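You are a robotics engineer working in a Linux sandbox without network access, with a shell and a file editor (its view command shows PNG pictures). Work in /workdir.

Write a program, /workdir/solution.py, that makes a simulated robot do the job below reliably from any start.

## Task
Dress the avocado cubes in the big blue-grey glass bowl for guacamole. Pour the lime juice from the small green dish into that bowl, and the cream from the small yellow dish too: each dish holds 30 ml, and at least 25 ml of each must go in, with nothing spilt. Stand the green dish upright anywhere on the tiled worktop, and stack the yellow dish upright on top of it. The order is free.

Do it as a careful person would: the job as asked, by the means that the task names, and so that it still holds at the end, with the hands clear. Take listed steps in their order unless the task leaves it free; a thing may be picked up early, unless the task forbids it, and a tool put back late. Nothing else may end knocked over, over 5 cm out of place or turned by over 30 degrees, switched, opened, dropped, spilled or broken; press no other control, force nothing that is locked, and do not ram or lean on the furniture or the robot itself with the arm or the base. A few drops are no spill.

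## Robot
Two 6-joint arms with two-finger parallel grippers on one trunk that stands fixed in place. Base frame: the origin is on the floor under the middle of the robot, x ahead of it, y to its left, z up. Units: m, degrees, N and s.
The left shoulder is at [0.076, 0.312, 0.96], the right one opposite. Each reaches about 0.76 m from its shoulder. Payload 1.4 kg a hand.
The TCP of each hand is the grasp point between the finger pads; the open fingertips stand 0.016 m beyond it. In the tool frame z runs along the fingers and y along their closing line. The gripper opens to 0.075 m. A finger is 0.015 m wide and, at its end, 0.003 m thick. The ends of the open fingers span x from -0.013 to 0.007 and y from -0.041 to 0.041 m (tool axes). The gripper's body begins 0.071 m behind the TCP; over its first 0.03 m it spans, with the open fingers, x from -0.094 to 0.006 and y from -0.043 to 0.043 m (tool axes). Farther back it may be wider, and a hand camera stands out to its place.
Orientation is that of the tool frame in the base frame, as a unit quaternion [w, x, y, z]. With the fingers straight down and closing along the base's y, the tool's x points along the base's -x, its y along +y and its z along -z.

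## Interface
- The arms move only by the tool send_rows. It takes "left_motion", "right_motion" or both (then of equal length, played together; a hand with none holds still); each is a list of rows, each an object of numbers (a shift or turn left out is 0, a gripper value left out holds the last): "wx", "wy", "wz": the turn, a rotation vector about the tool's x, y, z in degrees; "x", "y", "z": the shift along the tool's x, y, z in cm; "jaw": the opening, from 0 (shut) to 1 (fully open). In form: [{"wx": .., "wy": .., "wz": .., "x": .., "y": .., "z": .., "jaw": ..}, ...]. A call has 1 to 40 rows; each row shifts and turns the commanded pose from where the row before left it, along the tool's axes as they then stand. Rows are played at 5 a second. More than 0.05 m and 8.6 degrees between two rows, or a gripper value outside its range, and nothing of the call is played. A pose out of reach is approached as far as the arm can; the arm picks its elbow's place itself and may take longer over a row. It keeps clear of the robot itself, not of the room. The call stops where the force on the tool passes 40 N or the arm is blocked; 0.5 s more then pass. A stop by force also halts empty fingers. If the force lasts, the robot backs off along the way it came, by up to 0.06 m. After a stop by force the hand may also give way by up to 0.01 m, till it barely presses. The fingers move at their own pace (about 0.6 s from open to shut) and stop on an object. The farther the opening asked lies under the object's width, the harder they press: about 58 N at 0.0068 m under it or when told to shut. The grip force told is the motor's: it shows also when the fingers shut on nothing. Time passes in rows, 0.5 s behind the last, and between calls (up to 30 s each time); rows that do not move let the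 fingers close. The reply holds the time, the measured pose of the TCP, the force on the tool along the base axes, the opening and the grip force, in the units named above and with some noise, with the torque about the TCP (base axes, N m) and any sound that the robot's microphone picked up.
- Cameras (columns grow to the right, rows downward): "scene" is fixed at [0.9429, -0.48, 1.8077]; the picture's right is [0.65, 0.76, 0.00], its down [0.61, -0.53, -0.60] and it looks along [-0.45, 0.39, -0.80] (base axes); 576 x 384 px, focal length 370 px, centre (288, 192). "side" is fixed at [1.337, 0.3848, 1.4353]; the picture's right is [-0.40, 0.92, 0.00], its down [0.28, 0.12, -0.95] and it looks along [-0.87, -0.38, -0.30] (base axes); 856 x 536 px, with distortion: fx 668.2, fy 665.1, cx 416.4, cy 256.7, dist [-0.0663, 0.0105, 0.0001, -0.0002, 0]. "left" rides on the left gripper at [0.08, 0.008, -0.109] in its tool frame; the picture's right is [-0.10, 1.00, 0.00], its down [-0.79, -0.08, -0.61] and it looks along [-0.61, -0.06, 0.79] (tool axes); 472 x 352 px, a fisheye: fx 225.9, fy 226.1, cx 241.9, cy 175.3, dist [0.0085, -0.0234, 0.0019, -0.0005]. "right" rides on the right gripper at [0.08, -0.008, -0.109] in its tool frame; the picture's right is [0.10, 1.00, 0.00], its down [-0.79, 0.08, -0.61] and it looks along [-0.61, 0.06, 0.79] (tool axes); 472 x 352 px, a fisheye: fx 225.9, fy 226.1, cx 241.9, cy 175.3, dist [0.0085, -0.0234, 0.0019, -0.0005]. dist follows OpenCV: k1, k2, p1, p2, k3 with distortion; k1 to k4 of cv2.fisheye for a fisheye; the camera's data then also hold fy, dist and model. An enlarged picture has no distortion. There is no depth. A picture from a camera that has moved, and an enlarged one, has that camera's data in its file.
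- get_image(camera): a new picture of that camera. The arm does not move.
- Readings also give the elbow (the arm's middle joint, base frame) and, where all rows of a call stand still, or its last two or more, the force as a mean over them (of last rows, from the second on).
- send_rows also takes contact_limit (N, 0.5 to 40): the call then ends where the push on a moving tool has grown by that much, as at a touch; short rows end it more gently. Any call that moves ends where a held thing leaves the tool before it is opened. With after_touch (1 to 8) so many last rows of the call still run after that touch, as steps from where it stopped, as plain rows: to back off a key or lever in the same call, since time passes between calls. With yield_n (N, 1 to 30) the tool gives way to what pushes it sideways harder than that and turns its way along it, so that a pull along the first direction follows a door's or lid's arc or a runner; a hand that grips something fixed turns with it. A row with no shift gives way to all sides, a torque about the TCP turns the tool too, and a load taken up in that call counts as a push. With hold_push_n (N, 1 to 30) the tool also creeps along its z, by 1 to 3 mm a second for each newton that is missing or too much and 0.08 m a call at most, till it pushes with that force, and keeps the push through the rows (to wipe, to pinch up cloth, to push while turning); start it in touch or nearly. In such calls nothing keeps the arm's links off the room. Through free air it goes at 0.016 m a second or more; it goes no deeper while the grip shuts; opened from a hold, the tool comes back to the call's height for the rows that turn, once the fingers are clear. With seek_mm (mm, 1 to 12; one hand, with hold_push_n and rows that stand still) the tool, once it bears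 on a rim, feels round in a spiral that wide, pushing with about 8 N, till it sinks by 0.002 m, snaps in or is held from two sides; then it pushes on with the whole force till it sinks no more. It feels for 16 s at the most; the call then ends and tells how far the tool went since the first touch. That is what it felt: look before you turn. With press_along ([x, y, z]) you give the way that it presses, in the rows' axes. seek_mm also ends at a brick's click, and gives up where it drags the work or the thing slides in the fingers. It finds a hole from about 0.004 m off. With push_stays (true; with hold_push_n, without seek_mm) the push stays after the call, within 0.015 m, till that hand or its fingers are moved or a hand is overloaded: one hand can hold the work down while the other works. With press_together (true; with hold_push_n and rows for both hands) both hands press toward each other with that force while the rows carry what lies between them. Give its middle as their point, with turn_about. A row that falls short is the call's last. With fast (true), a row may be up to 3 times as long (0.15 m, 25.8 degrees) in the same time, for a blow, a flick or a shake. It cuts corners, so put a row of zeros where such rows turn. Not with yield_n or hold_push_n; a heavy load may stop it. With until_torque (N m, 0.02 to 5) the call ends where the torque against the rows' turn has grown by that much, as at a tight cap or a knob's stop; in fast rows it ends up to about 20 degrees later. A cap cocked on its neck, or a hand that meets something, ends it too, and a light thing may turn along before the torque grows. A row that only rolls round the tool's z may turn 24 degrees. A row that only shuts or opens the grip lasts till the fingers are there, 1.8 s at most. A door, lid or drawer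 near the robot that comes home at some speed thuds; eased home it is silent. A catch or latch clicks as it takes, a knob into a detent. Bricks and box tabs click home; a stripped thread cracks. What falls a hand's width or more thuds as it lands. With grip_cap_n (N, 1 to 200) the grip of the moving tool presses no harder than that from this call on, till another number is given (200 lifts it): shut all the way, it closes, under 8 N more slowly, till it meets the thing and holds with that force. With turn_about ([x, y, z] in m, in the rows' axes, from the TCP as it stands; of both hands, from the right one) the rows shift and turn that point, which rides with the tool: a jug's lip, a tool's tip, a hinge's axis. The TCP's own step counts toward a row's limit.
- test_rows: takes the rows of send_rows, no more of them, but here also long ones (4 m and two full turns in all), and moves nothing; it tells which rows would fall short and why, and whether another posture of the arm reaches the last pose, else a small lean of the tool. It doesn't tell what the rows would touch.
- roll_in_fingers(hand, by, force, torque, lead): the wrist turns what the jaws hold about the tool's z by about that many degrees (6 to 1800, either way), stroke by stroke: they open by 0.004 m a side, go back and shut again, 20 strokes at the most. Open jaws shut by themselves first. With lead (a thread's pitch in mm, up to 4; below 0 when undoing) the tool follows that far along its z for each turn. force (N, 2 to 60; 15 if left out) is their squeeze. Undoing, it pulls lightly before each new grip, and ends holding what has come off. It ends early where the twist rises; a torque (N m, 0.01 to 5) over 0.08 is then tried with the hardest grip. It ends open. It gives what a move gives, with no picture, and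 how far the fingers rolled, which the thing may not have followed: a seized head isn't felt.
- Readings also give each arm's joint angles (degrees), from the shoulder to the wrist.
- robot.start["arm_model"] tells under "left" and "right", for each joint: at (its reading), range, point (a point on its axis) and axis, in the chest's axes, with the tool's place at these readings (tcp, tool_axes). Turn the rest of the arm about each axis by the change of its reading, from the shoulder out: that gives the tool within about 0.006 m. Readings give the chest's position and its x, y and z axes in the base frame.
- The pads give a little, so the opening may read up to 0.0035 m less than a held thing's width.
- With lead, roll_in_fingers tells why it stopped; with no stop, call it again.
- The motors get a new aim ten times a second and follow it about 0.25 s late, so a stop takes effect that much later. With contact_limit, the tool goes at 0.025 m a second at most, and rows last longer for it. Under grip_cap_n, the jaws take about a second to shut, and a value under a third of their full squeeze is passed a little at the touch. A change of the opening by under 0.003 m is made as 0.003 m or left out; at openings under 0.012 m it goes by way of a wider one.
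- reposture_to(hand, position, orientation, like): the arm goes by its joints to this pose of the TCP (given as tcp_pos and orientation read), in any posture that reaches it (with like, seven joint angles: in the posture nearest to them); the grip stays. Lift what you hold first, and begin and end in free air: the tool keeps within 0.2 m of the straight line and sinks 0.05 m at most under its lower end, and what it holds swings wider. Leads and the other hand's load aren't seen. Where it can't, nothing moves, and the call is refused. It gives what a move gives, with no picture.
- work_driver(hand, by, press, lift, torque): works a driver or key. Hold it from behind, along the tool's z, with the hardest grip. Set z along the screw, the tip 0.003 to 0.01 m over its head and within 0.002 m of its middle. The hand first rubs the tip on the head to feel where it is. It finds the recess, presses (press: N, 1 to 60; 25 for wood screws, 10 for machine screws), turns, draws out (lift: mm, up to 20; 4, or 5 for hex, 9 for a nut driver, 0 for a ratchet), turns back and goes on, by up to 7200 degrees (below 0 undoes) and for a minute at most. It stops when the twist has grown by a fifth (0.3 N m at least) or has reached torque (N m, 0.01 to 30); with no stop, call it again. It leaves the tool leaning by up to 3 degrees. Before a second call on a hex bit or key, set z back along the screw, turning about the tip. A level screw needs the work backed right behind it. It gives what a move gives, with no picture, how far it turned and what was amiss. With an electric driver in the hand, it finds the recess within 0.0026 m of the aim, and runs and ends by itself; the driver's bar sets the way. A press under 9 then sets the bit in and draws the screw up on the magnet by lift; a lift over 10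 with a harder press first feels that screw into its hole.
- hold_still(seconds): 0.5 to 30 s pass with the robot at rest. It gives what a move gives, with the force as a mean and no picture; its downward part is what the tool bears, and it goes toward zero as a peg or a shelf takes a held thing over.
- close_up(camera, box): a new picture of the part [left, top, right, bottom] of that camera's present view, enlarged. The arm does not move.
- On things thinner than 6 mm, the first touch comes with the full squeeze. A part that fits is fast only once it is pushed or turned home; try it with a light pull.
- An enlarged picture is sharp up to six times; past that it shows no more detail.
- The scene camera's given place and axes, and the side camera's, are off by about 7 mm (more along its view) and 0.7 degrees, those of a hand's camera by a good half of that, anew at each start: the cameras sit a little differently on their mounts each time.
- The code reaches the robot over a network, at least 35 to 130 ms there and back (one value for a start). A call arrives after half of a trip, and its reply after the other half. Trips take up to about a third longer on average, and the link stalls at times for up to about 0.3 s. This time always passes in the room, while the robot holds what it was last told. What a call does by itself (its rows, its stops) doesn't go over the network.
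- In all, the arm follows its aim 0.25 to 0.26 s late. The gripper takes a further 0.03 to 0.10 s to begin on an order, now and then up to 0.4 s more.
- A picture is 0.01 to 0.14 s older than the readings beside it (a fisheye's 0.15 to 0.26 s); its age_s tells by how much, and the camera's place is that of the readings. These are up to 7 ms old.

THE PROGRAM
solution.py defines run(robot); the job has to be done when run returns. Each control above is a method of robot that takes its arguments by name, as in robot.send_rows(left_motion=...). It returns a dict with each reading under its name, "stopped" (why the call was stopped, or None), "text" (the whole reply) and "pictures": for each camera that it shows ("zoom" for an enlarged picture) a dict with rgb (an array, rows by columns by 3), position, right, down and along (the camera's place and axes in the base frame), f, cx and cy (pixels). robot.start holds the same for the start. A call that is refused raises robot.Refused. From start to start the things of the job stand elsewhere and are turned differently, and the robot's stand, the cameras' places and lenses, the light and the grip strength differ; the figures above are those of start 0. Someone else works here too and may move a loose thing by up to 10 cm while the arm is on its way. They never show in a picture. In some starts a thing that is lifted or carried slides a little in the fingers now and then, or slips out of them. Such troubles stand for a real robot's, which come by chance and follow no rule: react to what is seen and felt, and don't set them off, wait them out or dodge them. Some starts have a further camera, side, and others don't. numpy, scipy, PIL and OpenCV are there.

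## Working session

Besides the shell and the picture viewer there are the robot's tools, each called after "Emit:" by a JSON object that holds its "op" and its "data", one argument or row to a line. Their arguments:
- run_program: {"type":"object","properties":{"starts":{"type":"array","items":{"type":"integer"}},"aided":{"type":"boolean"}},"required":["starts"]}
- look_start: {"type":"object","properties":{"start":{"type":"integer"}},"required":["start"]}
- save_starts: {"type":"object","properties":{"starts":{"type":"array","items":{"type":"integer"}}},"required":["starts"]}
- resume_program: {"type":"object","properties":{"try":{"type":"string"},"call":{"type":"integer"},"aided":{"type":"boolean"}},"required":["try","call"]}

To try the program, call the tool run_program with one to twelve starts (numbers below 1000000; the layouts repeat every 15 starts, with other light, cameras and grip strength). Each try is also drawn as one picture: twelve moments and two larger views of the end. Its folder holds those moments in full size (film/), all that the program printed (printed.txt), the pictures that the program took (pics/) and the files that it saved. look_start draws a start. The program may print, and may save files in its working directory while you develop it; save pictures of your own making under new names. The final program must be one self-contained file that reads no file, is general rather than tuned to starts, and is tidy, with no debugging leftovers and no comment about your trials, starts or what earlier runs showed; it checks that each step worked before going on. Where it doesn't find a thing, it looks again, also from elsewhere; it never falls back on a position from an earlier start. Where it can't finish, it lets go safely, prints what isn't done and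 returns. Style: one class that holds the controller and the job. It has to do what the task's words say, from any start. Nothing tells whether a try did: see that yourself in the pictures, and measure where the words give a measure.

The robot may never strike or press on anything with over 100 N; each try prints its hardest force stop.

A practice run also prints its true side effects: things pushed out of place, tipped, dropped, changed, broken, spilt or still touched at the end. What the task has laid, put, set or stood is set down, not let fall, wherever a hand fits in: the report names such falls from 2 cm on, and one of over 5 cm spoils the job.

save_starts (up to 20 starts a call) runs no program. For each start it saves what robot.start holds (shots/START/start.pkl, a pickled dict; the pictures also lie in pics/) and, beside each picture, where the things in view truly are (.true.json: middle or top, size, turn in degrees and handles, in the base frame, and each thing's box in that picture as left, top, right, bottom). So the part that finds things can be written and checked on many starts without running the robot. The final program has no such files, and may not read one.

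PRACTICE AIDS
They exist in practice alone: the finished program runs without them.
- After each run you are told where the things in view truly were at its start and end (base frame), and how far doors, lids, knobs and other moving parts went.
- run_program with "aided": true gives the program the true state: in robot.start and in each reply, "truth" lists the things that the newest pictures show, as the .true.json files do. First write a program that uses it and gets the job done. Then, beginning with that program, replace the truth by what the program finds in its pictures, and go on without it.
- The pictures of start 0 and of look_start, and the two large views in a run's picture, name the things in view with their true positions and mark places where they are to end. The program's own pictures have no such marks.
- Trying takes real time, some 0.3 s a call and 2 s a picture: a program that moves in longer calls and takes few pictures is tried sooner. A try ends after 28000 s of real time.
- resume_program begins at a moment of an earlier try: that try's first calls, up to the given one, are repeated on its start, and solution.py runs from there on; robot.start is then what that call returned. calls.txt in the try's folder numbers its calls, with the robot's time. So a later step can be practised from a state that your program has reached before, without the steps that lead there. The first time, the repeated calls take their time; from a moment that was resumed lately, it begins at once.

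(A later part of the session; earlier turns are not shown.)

View /workdir/view/a.png

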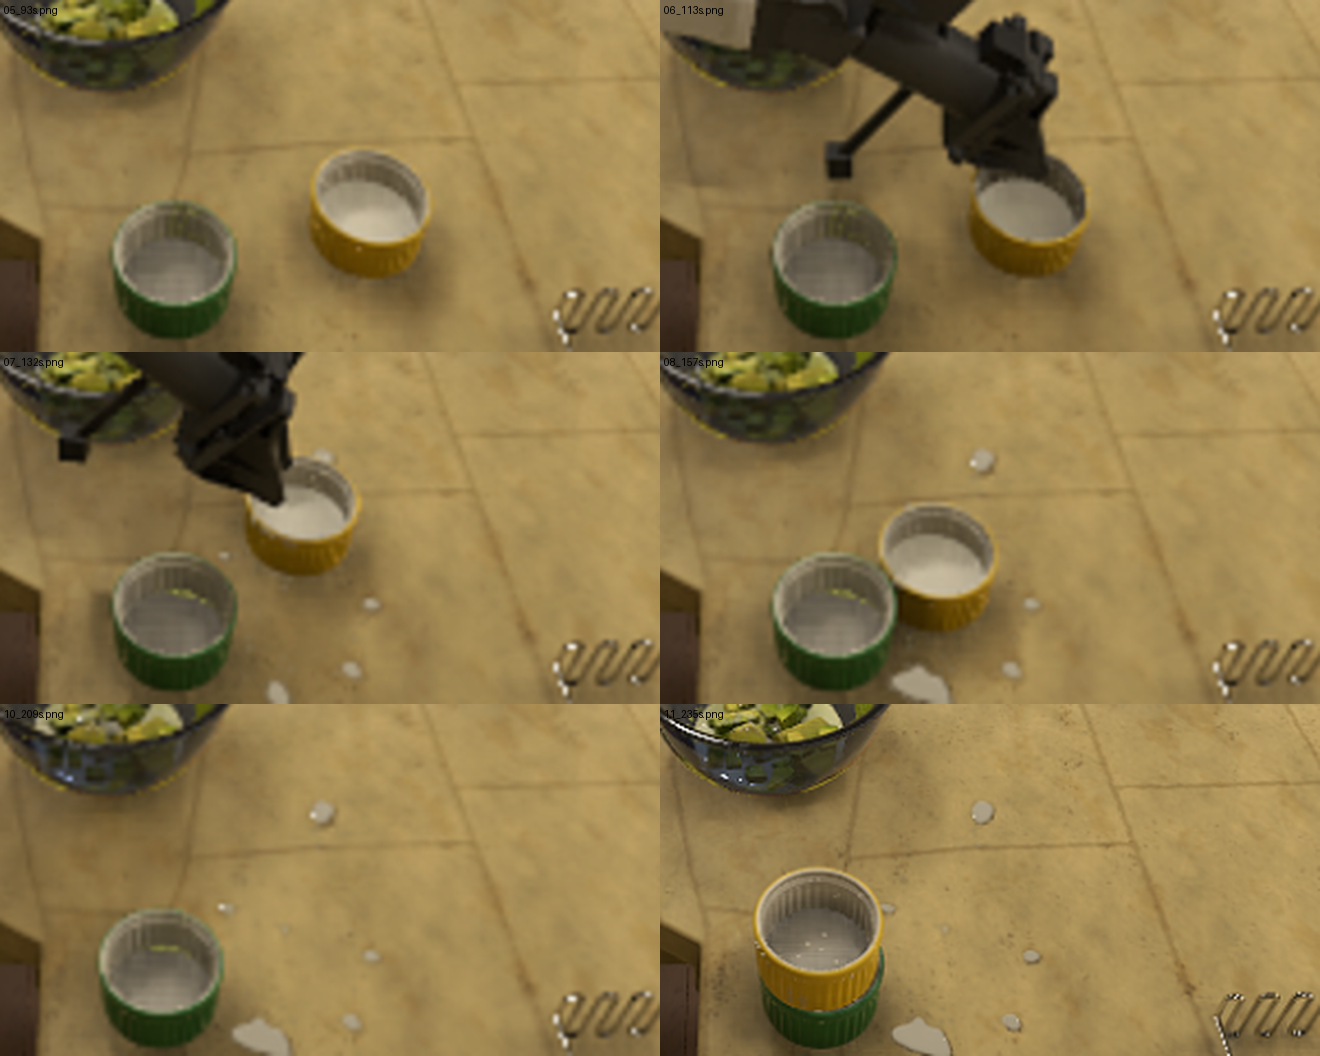

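```bash
cd /workdir && python - <<'E'
from PIL import Image, ImageDraw
d='runs/023_start306/pics/'
ns=[22,27,81,86,107,112,131,136,140]
w,h=440,330
out=Image.new('RGB',(3*w,3*h))
for i,n in enumerate(ns):
    im=Image.open(d+'%03d_right.png'%n).convert('RGB').crop((90,30,390,255)).resize((w,h),Image.LANCZOS); ImageDraw.Draw(im).text((4,4),str(n),fill='white'); out.paste(im,(i%3*w,i//3*h))
out.save('view/a.png')
E
cat runs/023_start306/pics/086_right.json | head -c 900; echo; grep -h -B3 -A1 "held thing left" runs/0{13,15,16,17,18,19,22}*/trace.txt | cut -c1-230
```

```text
{"position": [0.5914, -0.3092, 0.9842], "right": [0.0672, 0.9936, -0.0907], "down": [-0.1118, 0.0979, 0.9889], "along": [0.9914, -0.0563, 0.1176], "f": 225.9, "cx": 241.9, "cy": 175.3, "fy": 226.1, "dist": [0.0085, -0.0234, 0.0019, -0.0005], "model": "fisheye", "age_s": 0.205}
#19 t29.4 pick/rise/line n8 at [ 0.546 -0.264  0.993] err [  1.  -1. -16.] w 0.0076 g [0.583, -0.237, 0.97] t4  
#21   LOOK pick/level y[-14.  -3.   0.] 0.95 mis [ 3.1  2.1 -4.7] [ 16. -13.   5.] HOLD [16.5 37.5 10.8] lean 53.6 roll 4.3 e[-14.  -1.   0.]
   PLAN pour room 7 [  47.   29.   97.  -39.  145. -111.] tilt 110 [-0.008 -0.027  0.122] cost 0.7
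#22 t35.7 pour/travel n21 at [ 0.55  -0.154  1.122] err [ -8. -63.  19.] w 0.0 g [0.537, -0.092, 0.971] t54 stopped in row 15 (right hand): the held thing left the tool; the commanded pose is now the measured one ['stopped in row 
#23 t36.6 recover/let_go n1 at [ 0.55  -0.154  1.122] err [0. 0. 0.] w 0.0  
--
#17 t24.9 pick/home_in/settle n2 at [ 0.593 -0.426  0.947] err [-1.  0. -2.] w 0.0328  
#19   LOOK pick/home_in/level g[6. 7. 0.] 0.93 mis [-0.9 -1.7  1.2] [-6.  4.  0.] 
#20 t29.0 pick/grip n5 at [ 0.596 -0.424  0.947] err [ 0.  0. -1.] w 0.0096  
#21 t31.4 pick/rise/line n8 at [ 0.586 -0.422  1.007] err [10. -2. -1.] w 0.0 g [0.578, -0.391, 0.933] t0 stopped in row 7 (right hand): the held thing left the tool; the commanded pose is now the measured one ['stopped in row 7 (
#22 t32.2 recover/let_go n1 at [ 0.586 -0.422  1.007] err [0. 0. 0.] w 0.0  
--
#20 t31.1 pick/rise/line n8 at [ 0.547 -0.265  0.992] err [  2.  -1. -17.] w 0.0079 g [0.584, -0.237, 0.971] t6  
#22   LOOK pick/level y[-14.  -3.   0.] 0.95 mis [ 3.1  2.1 -4.5] [ 16. -13.   5.] HOLD [15.3 37.2 10.3] lean 50.6 roll 5.0 e[-14.  -1.   0.]
   PLAN pour room 8 [  44.   29.  112.  -73.  128. -110.] tilt 110 [-0.005 -0.025  0.122] cost 1.1
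#23 t35.5 pour/travel n20 at [ 0.533 -0.266  1.092] err [ -21. -177.   -9.] w 0.0 g [0.552, -0.271, 0.933] t0 stopped in row 6 (right hand): the held thing left the tool; the commanded pose is now the measured one ['stopped in row
#24 t36.3 recover/let_go n1 at [ 0.533 -0.266  1.092] err [ 0. -0.  0.] w 0.0  
--
#88 t154.9 pick/home_in/settle n2 at [ 0.576 -0.402  0.951] err [ 1. -0.  2.] w 0.0331  
#90   LOOK pick/home_in/level y[-11.  -4.   0.] 0.97 g[-9. -8.  0.] 0.97 mis [0.1 3.9 0.2] [20. -0.  3.] 
#91 t160.3 pick/grip n5 at [ 0.576 -0.401  0.95 ] err [ 1. -0.  2.] w 0.0079  
#92 t162.1 pick/rise/line n8 at [ 0.567 -0.398  1.002] err [11. -1. -7.] w 0.0 y [0.577, -0.356, 0.933] t0 stopped in row 7 (right hand): the held thing left the tool; the commanded pose is now the measured one ['stopped in row 7 
#93 t162.9 recover/let_go n1 at [ 0.567 -0.399  1.001] err [ 0. -0. -1.] w 0.0  
--
#68 t115.7 pick/home_in/line n2 at [ 0.737 -0.317  0.949] err [-1. -1.  1.] w 0.0335  
#70   LOOK pick/home_in/level y[-1. -3.  0.] 0.96 mis [ 0.3  0.7 -0. ] [11. -1.  5.] 
#71 t120.8 pick/grip n5 at [ 0.739 -0.318  0.952] err [-0. -0.  3.] w 0.0075  
#72 t123.2 pick/rise/line n8 at [ 0.727 -0.317  1.031] err [ 6. -0. 22.] w 0.0 y [0.729, -0.34, 0.933] t0 stopped in row 8 (right hand): the held thing left the tool; the commanded pose is now the measured one ['stopped in row 8 (
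#73 t124.0 recover/let_go n1 at [ 0.727 -0.317  1.031] err [0. 0. 0.] w 0.0  
--
#75 t129.2 pick/home_in/line n6 at [ 0.64  -0.374  0.947] err [-1.  1. -2.] w 0.0329  
#77   LOOK pick/home_in/level y[6. 7. 0.] 0.96 g[-1.  1.  0.] 0.97 mis [-1.7 -2.1  2.2] [-6.  7.  1.] 
#78 t133.1 pick/grip n5 at [ 0.641 -0.374  0.946] err [-1.  0. -2.] w 0.0095  
#79 t135.7 pick/rise/line n8 at [ 0.629 -0.372  1.008] err [ 7.  0. -0.] w 0.0 y [0.622, -0.342, 0.933] t0 stopped in row 8 (right hand): the held thing left the tool; the commanded pose is now the measured one ['stopped in row 8 
#80 t136.6 recover/let_go n1 at [ 0.629 -0.371  1.008] err [0. 0. 0.] w 0.0  
--
#25   LOOK pick/level b[-3.  8.  0.] 0.83 y[-4.  4.  0.] 0.99 mis [-0.9  2.4  1.3] [11.  4.  1.] HOLD [15.9 39.6  9.7] lean 56.3 roll 1.4 e[-8.  2. -1.]
   SHIFT bowl [ 76. -29.   0.]
   PLAN pour room 18 [  31.   25.   88.    3.  151. -100.] tilt 110 [-0.016 -0.024  0.122] cost 1.5
#26 t37.2 pour/travel n17 at [ 0.507 -0.407  1.09 ] err [ -71. -155.  -13.] w 0.0 g [0.523, -0.441, 0.933] t0 stopped in row 5 (right hand): the held thing left the tool; the commanded pose is now the measured one ['stopped in row
#27 t38.0 recover/let_go n1 at [ 0.507 -0.407  1.09 ] err [-0.  0.  0.] w 0.0  
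--
#67 t116.9 pick/home_in/line n6 at [ 0.639 -0.377  0.951] err [0. 1. 2.] w 0.0325  
#69   LOOK pick/home_in/level y[5. 5. 0.] 0.96 g[-2. -0.  0.] 0.97 mis [-1.4 -2.3  1.9] [-6.  6.  1.] 
#70 t120.7 pick/grip n5 at [ 0.641 -0.377  0.951] err [0. 1. 2.] w 0.0074  
#71 t123.1 pick/rise/line n8 at [ 0.631 -0.375  0.999] err [ 10.  -1. -10.] w 0.0 y [0.626, -0.342, 0.933] t0 stopped in row 7 (right hand): the held thing left the tool; the commanded pose is now the measured one ['stopped in row
#72 t123.9 recover/let_go n1 at [ 0.631 -0.375  0.999] err [0. 0. 0.] w 0.0  
--
#64 t111.8 pick/home_in/line n6 at [ 0.651 -0.476  0.95 ] err [-2. -0.  1.] w 0.0331  
#66   LOOK pick/home_in/level y[4. 5. 0.] 0.96 g[-0. -0.  0.] 0.97 mis [ 1.8 -1.2 -2.4] 
#67 t115.7 pick/grip n5 at [ 0.652 -0.476  0.949] err [-1. -0.  0.] w 0.0081  
#68 t117.5 pick/rise/line n8 at [ 0.643 -0.472  1.002] err [ 8. -2. -7.] w 0.0 y [0.636, -0.437, 0.933] t0 stopped in row 7 (right hand): the held thing left the tool; the commanded pose is now the measured one ['stopped in row 7 
#69 t118.2 recover/let_go n1 at [ 0.643 -0.473  1.001] err [-0. -1. -1.] w 0.0  
--
#65 t149.8 pick/home_in/settle n2 at [ 0.607 -0.377  0.947] err [-1.  0. -2.] w 0.0326  
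#67   LOOK pick/home_in/level y[5. 2. 0.] 0.97 g[ 5. -1.  0.] 0.94 mis [ 0.9 -1.4 -2.3] 
#68 t153.5 pick/grip n5 at [ 0.609 -0.377  0.947] err [-0.  0. -2.] w 0.0091  
#69 t155.2 pick/lift/line n8 at [ 0.598 -0.375  0.999] err [  9.  -1. -10.] w 0.0 y [0.59, -0.338, 0.933] t0 stopped in row 7 (right hand): the held thing left the tool; the commanded pose is now the measured one ['stopped in row 
#70 t155.9 recover/let_go n1 at [ 0.599 -0.375  0.999] err [ 0.  0. -0.] w 0.0  
```

View /workdir/view/a.png

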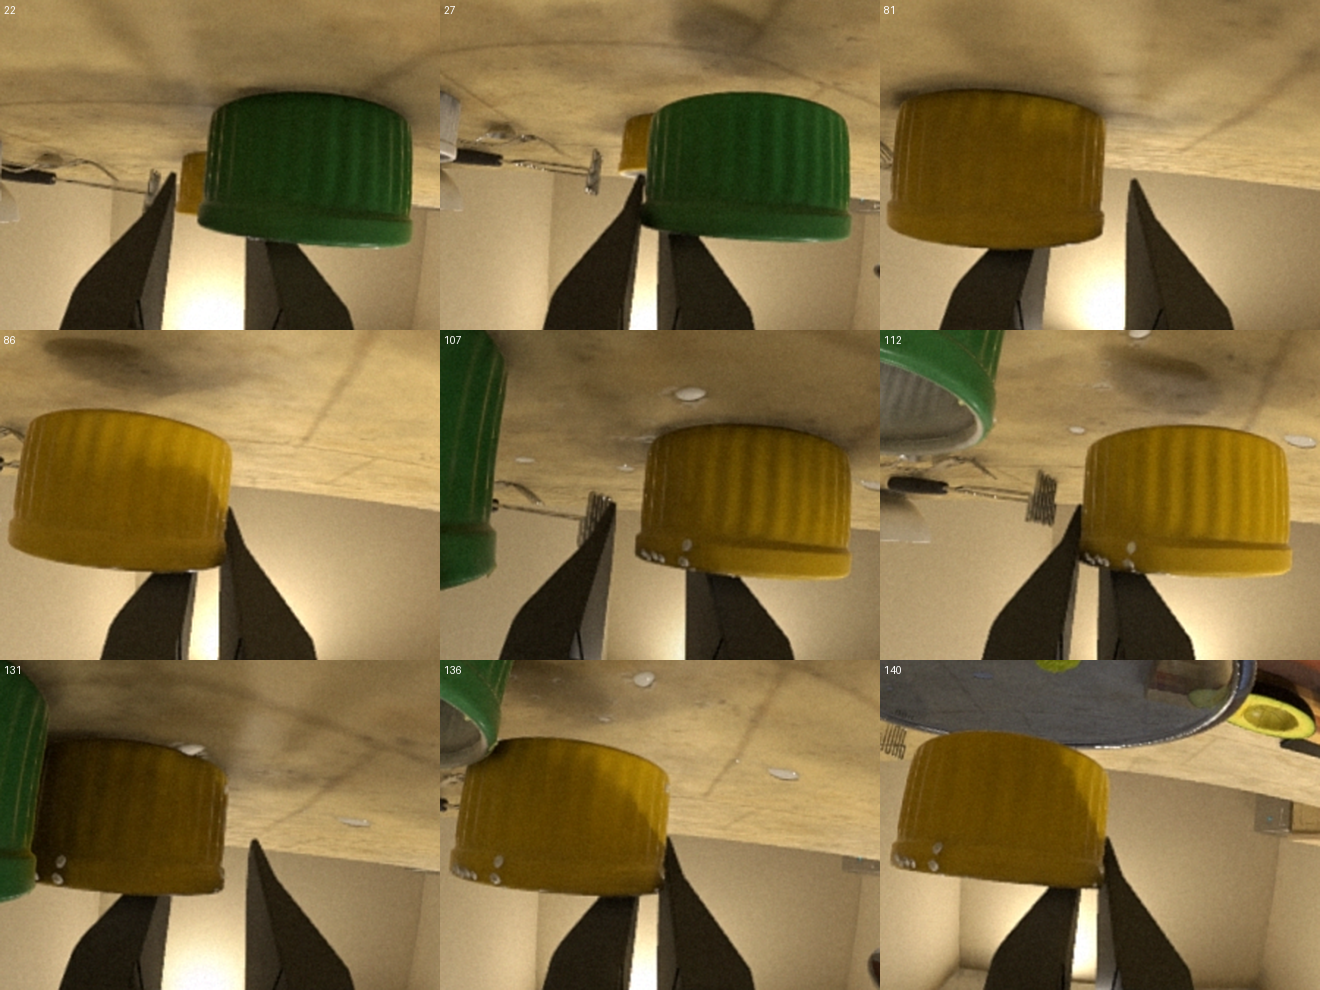

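```bash
cd /workdir && python - <<'E'
from PIL import Image, ImageDraw
import glob, numpy as np, cv2
ds=sorted(glob.glob('runs/02[34]_start3*'),key=lambda d:d[-3:])
w,h=480,320
for part,name in ((ds[:9],'a'),(ds[9:],'b')):
    out=Image.new('RGB',(3*w,((len(part)+2)//3)*h))
    for i,d in enumerate(part):
        f=sorted(glob.glob(d+'/film/*.png'))[-1]
        im=Image.open(f).convert('RGB'); a=np.array(im); hsv=cv2.cvtColor(a,cv2.COLOR_RGB2HSV)
        a0=np.array(Image.open(sorted(glob.glob(d+'/film/*.png'))[0]).convert('RGB')); h0=cv2.cvtColor(a0,cv2.COLOR_RGB2HSV)
        m=((h0[...,0]>48)&(h0[...,0]<80)&(h0[...,1]>120)&(h0[...,2]>35)).astype(np.uint8)
        m=cv2.morphologyEx(m,cv2.MORPH_OPEN,np.ones((3,3),np.uint8))
        n,l,st,c=cv2.connectedComponentsWithStats(m)
        cx,cy=c[1+np.argmax(st[1:,4])] if n>1 else (320,250)
        x0=int(np.clip(cx-150,0,340)); y0=int(np.clip(cy-115,0,200))
        im=im.crop((x0,y0,x0+300,y0+200)).resize((w,h),Image.LANCZOS); ImageDraw.Draw(im).text((4,4),d[-3:],fill='cyan'); out.paste(im,(i%3*w,i//3*h))
    out.save(f'view/{name}.png')
E
```

```text
(no output)
```

View /workdir/view/a.png

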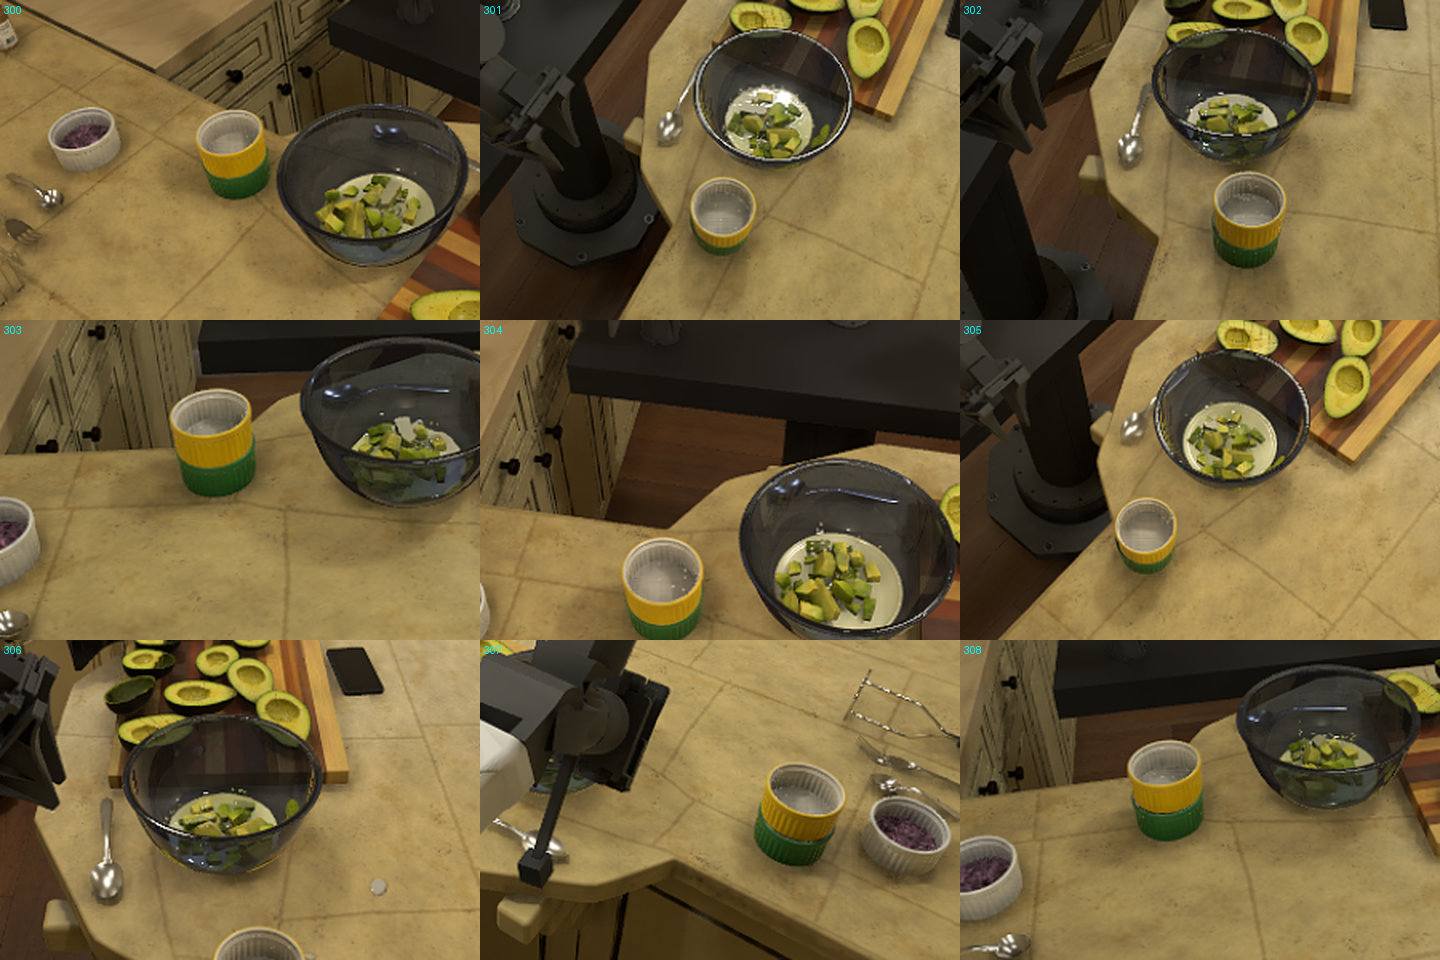

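View /workdir/view/b.png

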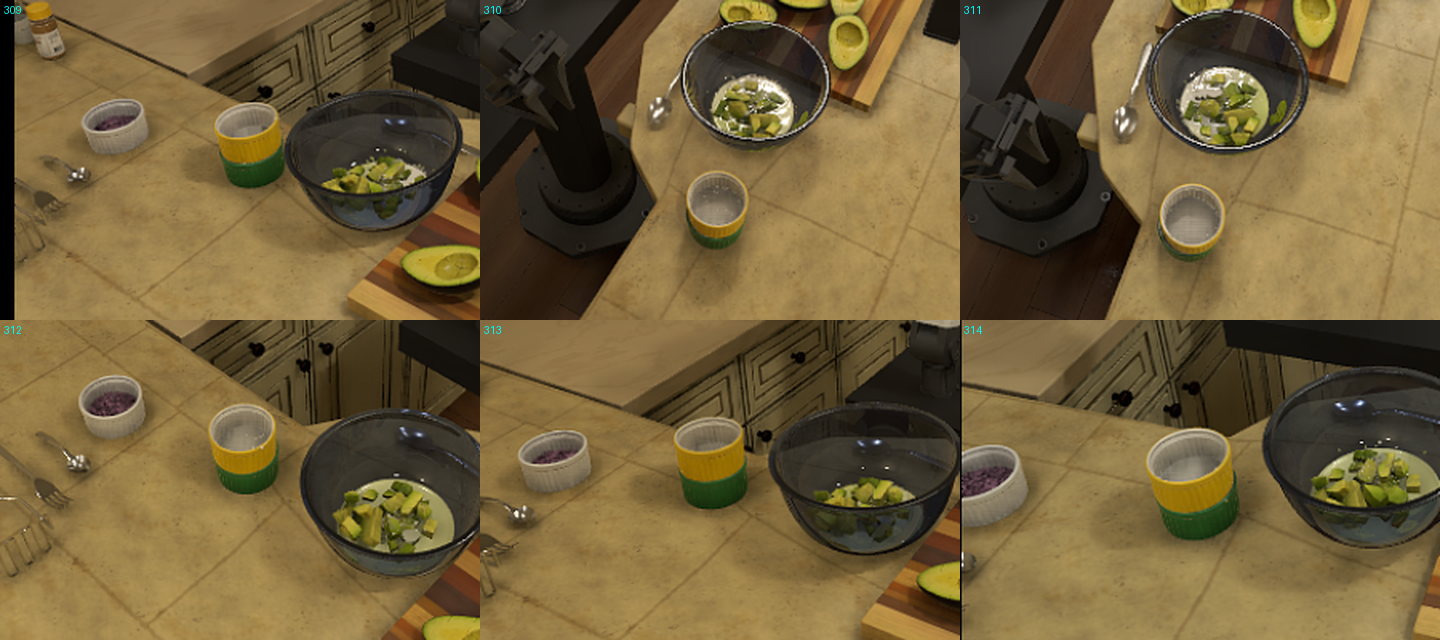

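```bash
cd /workdir && python - <<'E'
from PIL import Image, ImageDraw
import glob, numpy as np, cv2
ds=sorted(glob.glob('runs/02[34]_start3*'),key=lambda d:d[-3:])
s=150
out=Image.new('RGB',(8*s+150,4*s+330))
def green(f):
    a=np.array(Image.open(f).convert('RGB')); h=cv2.cvtColor(a,cv2.COLOR_RGB2HSV)
    m=((h[...,0]>50)&(h[...,0]<80)&(h[...,1]>120)&(h[...,2]>25)).astype(np.uint8)
    m=cv2.morphologyEx(m,cv2.MORPH_OPEN,np.ones((2,2),np.uint8))
    n,l,st,c=cv2.connectedComponentsWithStats(m)
    if n<2: return Image.fromarray(a).resize((s,s))
    x,y,w,hh,_=st[1+np.argmax(st[1:,4])]; r=max(w*0.75,26); cx,cy=x+w/2,y+hh-w*0.5
    return Image.fromarray(a).crop((int(cx-r),int(cy-r),int(cx+r),int(cy+r))).resize((s,s),Image.LANCZOS)
for i,d in enumerate(ds):
    fs=sorted(glob.glob(d+'/film/*.png'))
    for j,f in enumerate((fs[0],fs[9 if d[-3:]!='306' else 10])):
        im=green(f); ImageDraw.Draw(im).text((2,2),d[-3:]+' '+f.split('_')[-1][:-4],fill='cyan'); out.paste(im,((i%4)*2*s+j*s+(i%4)*30,i//4*s))
fs=sorted(glob.glob('runs/023_start311/film/*.png'))
for j,f in enumerate((fs[0],fs[-1])):
    out.paste(Image.open(f).convert('RGB').crop((130,200,370,360)).resize((480,320),Image.LANCZOS),(j*490,4*s+8))
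out.save('view/a.png')
E
```

```text
(no output)
```

View /workdir/view/a.png

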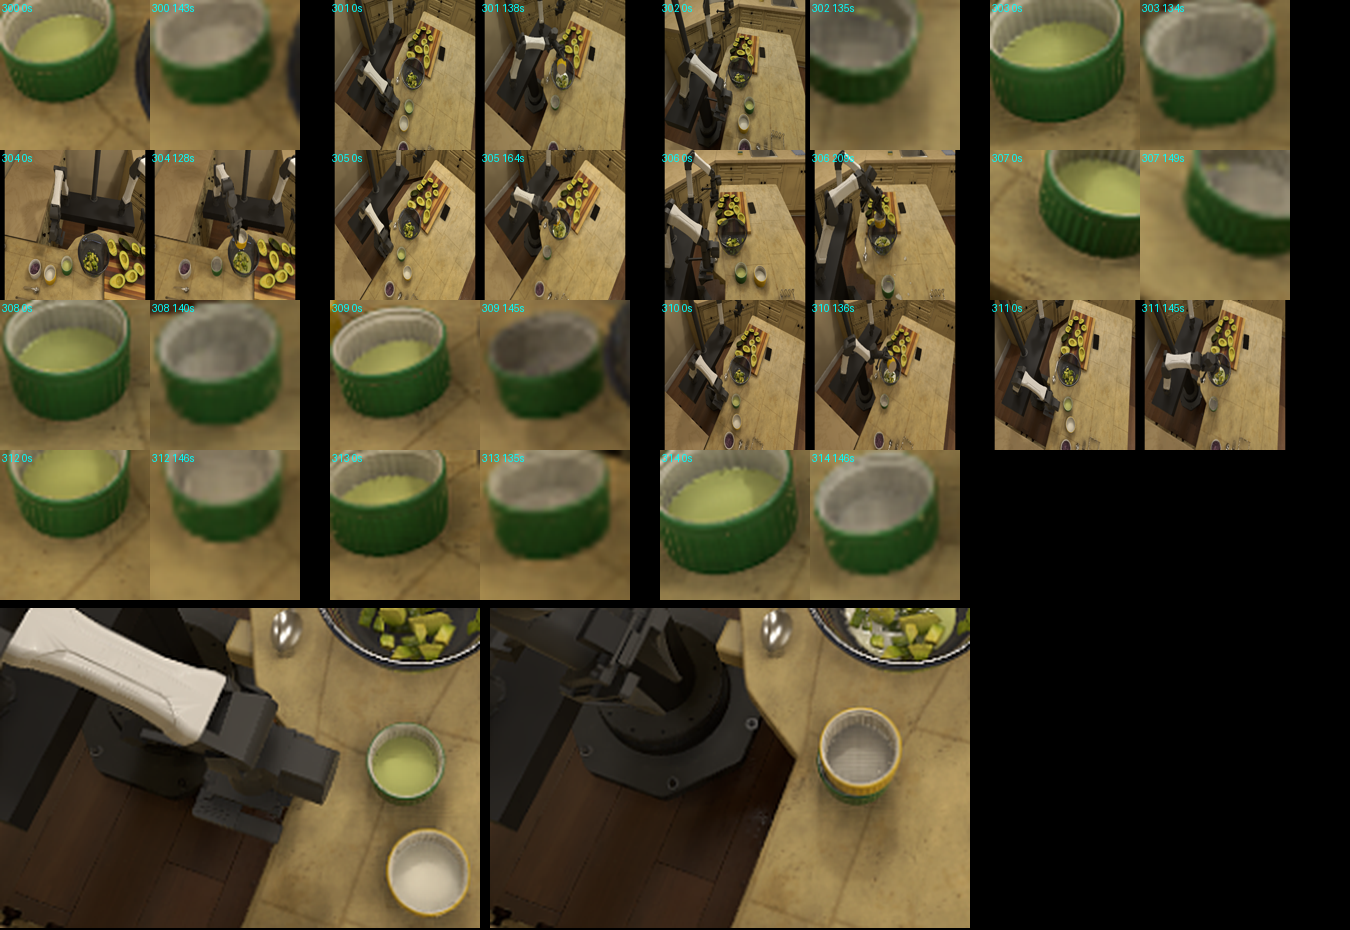

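```bash
cd /workdir && python - <<'E'
from PIL import Image, ImageDraw
import glob
out=Image.new('RGB',(1320,220+2*220))
at={'301':(310,275),'304':(285,308),'305':(310,280),'306':(310,360),'310':(310,275),'311':(310,275)}
for i,(k,(x,y)) in enumerate(at.items()):
    f=sorted(glob.glob(f'runs/023_start{k}/film/*.png'))[10 if k=='306' else 9]
    im=Image.open(f).convert('RGB').crop((x-36,y-36,x+36,y+36)).resize((220,220),Image.LANCZOS); ImageDraw.Draw(im).text((2,2),k,fill='cyan'); out.paste(im,(i*220,0))
for i,f in enumerate(sorted(glob.glob('runs/023_start311/film/*.png'))):
    im=Image.open(f).convert('RGB').crop((235,275,295,335)).resize((220,220),Image.LANCZOS).point(lambda v:min(255,v*2.5)); ImageDraw.Draw(im).text((2,2),f.split('/')[-1],fill='cyan'); out.paste(im,(i%6*220,220+i//6*220))
out.save('view/a.png')
E
cmp sol.py solution.py && cmp solution.py runs/024_start314/solution.py && echo same
```

```text
same
```

View /workdir/view/a.png

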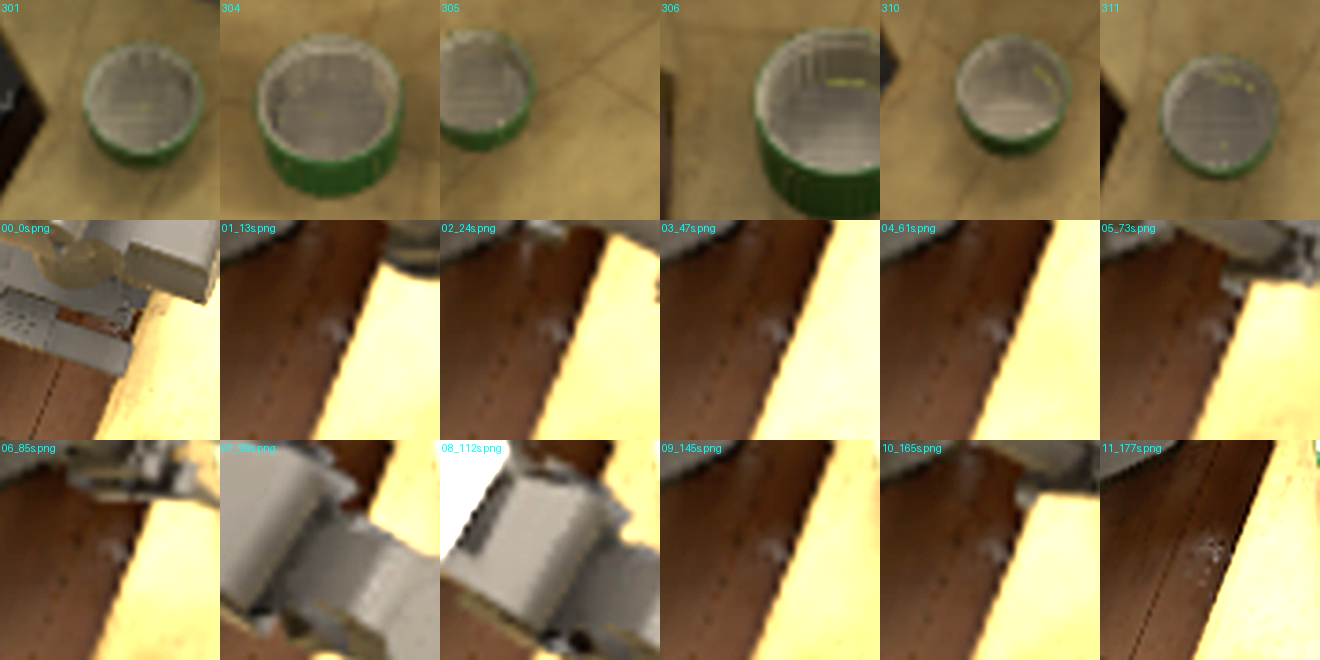

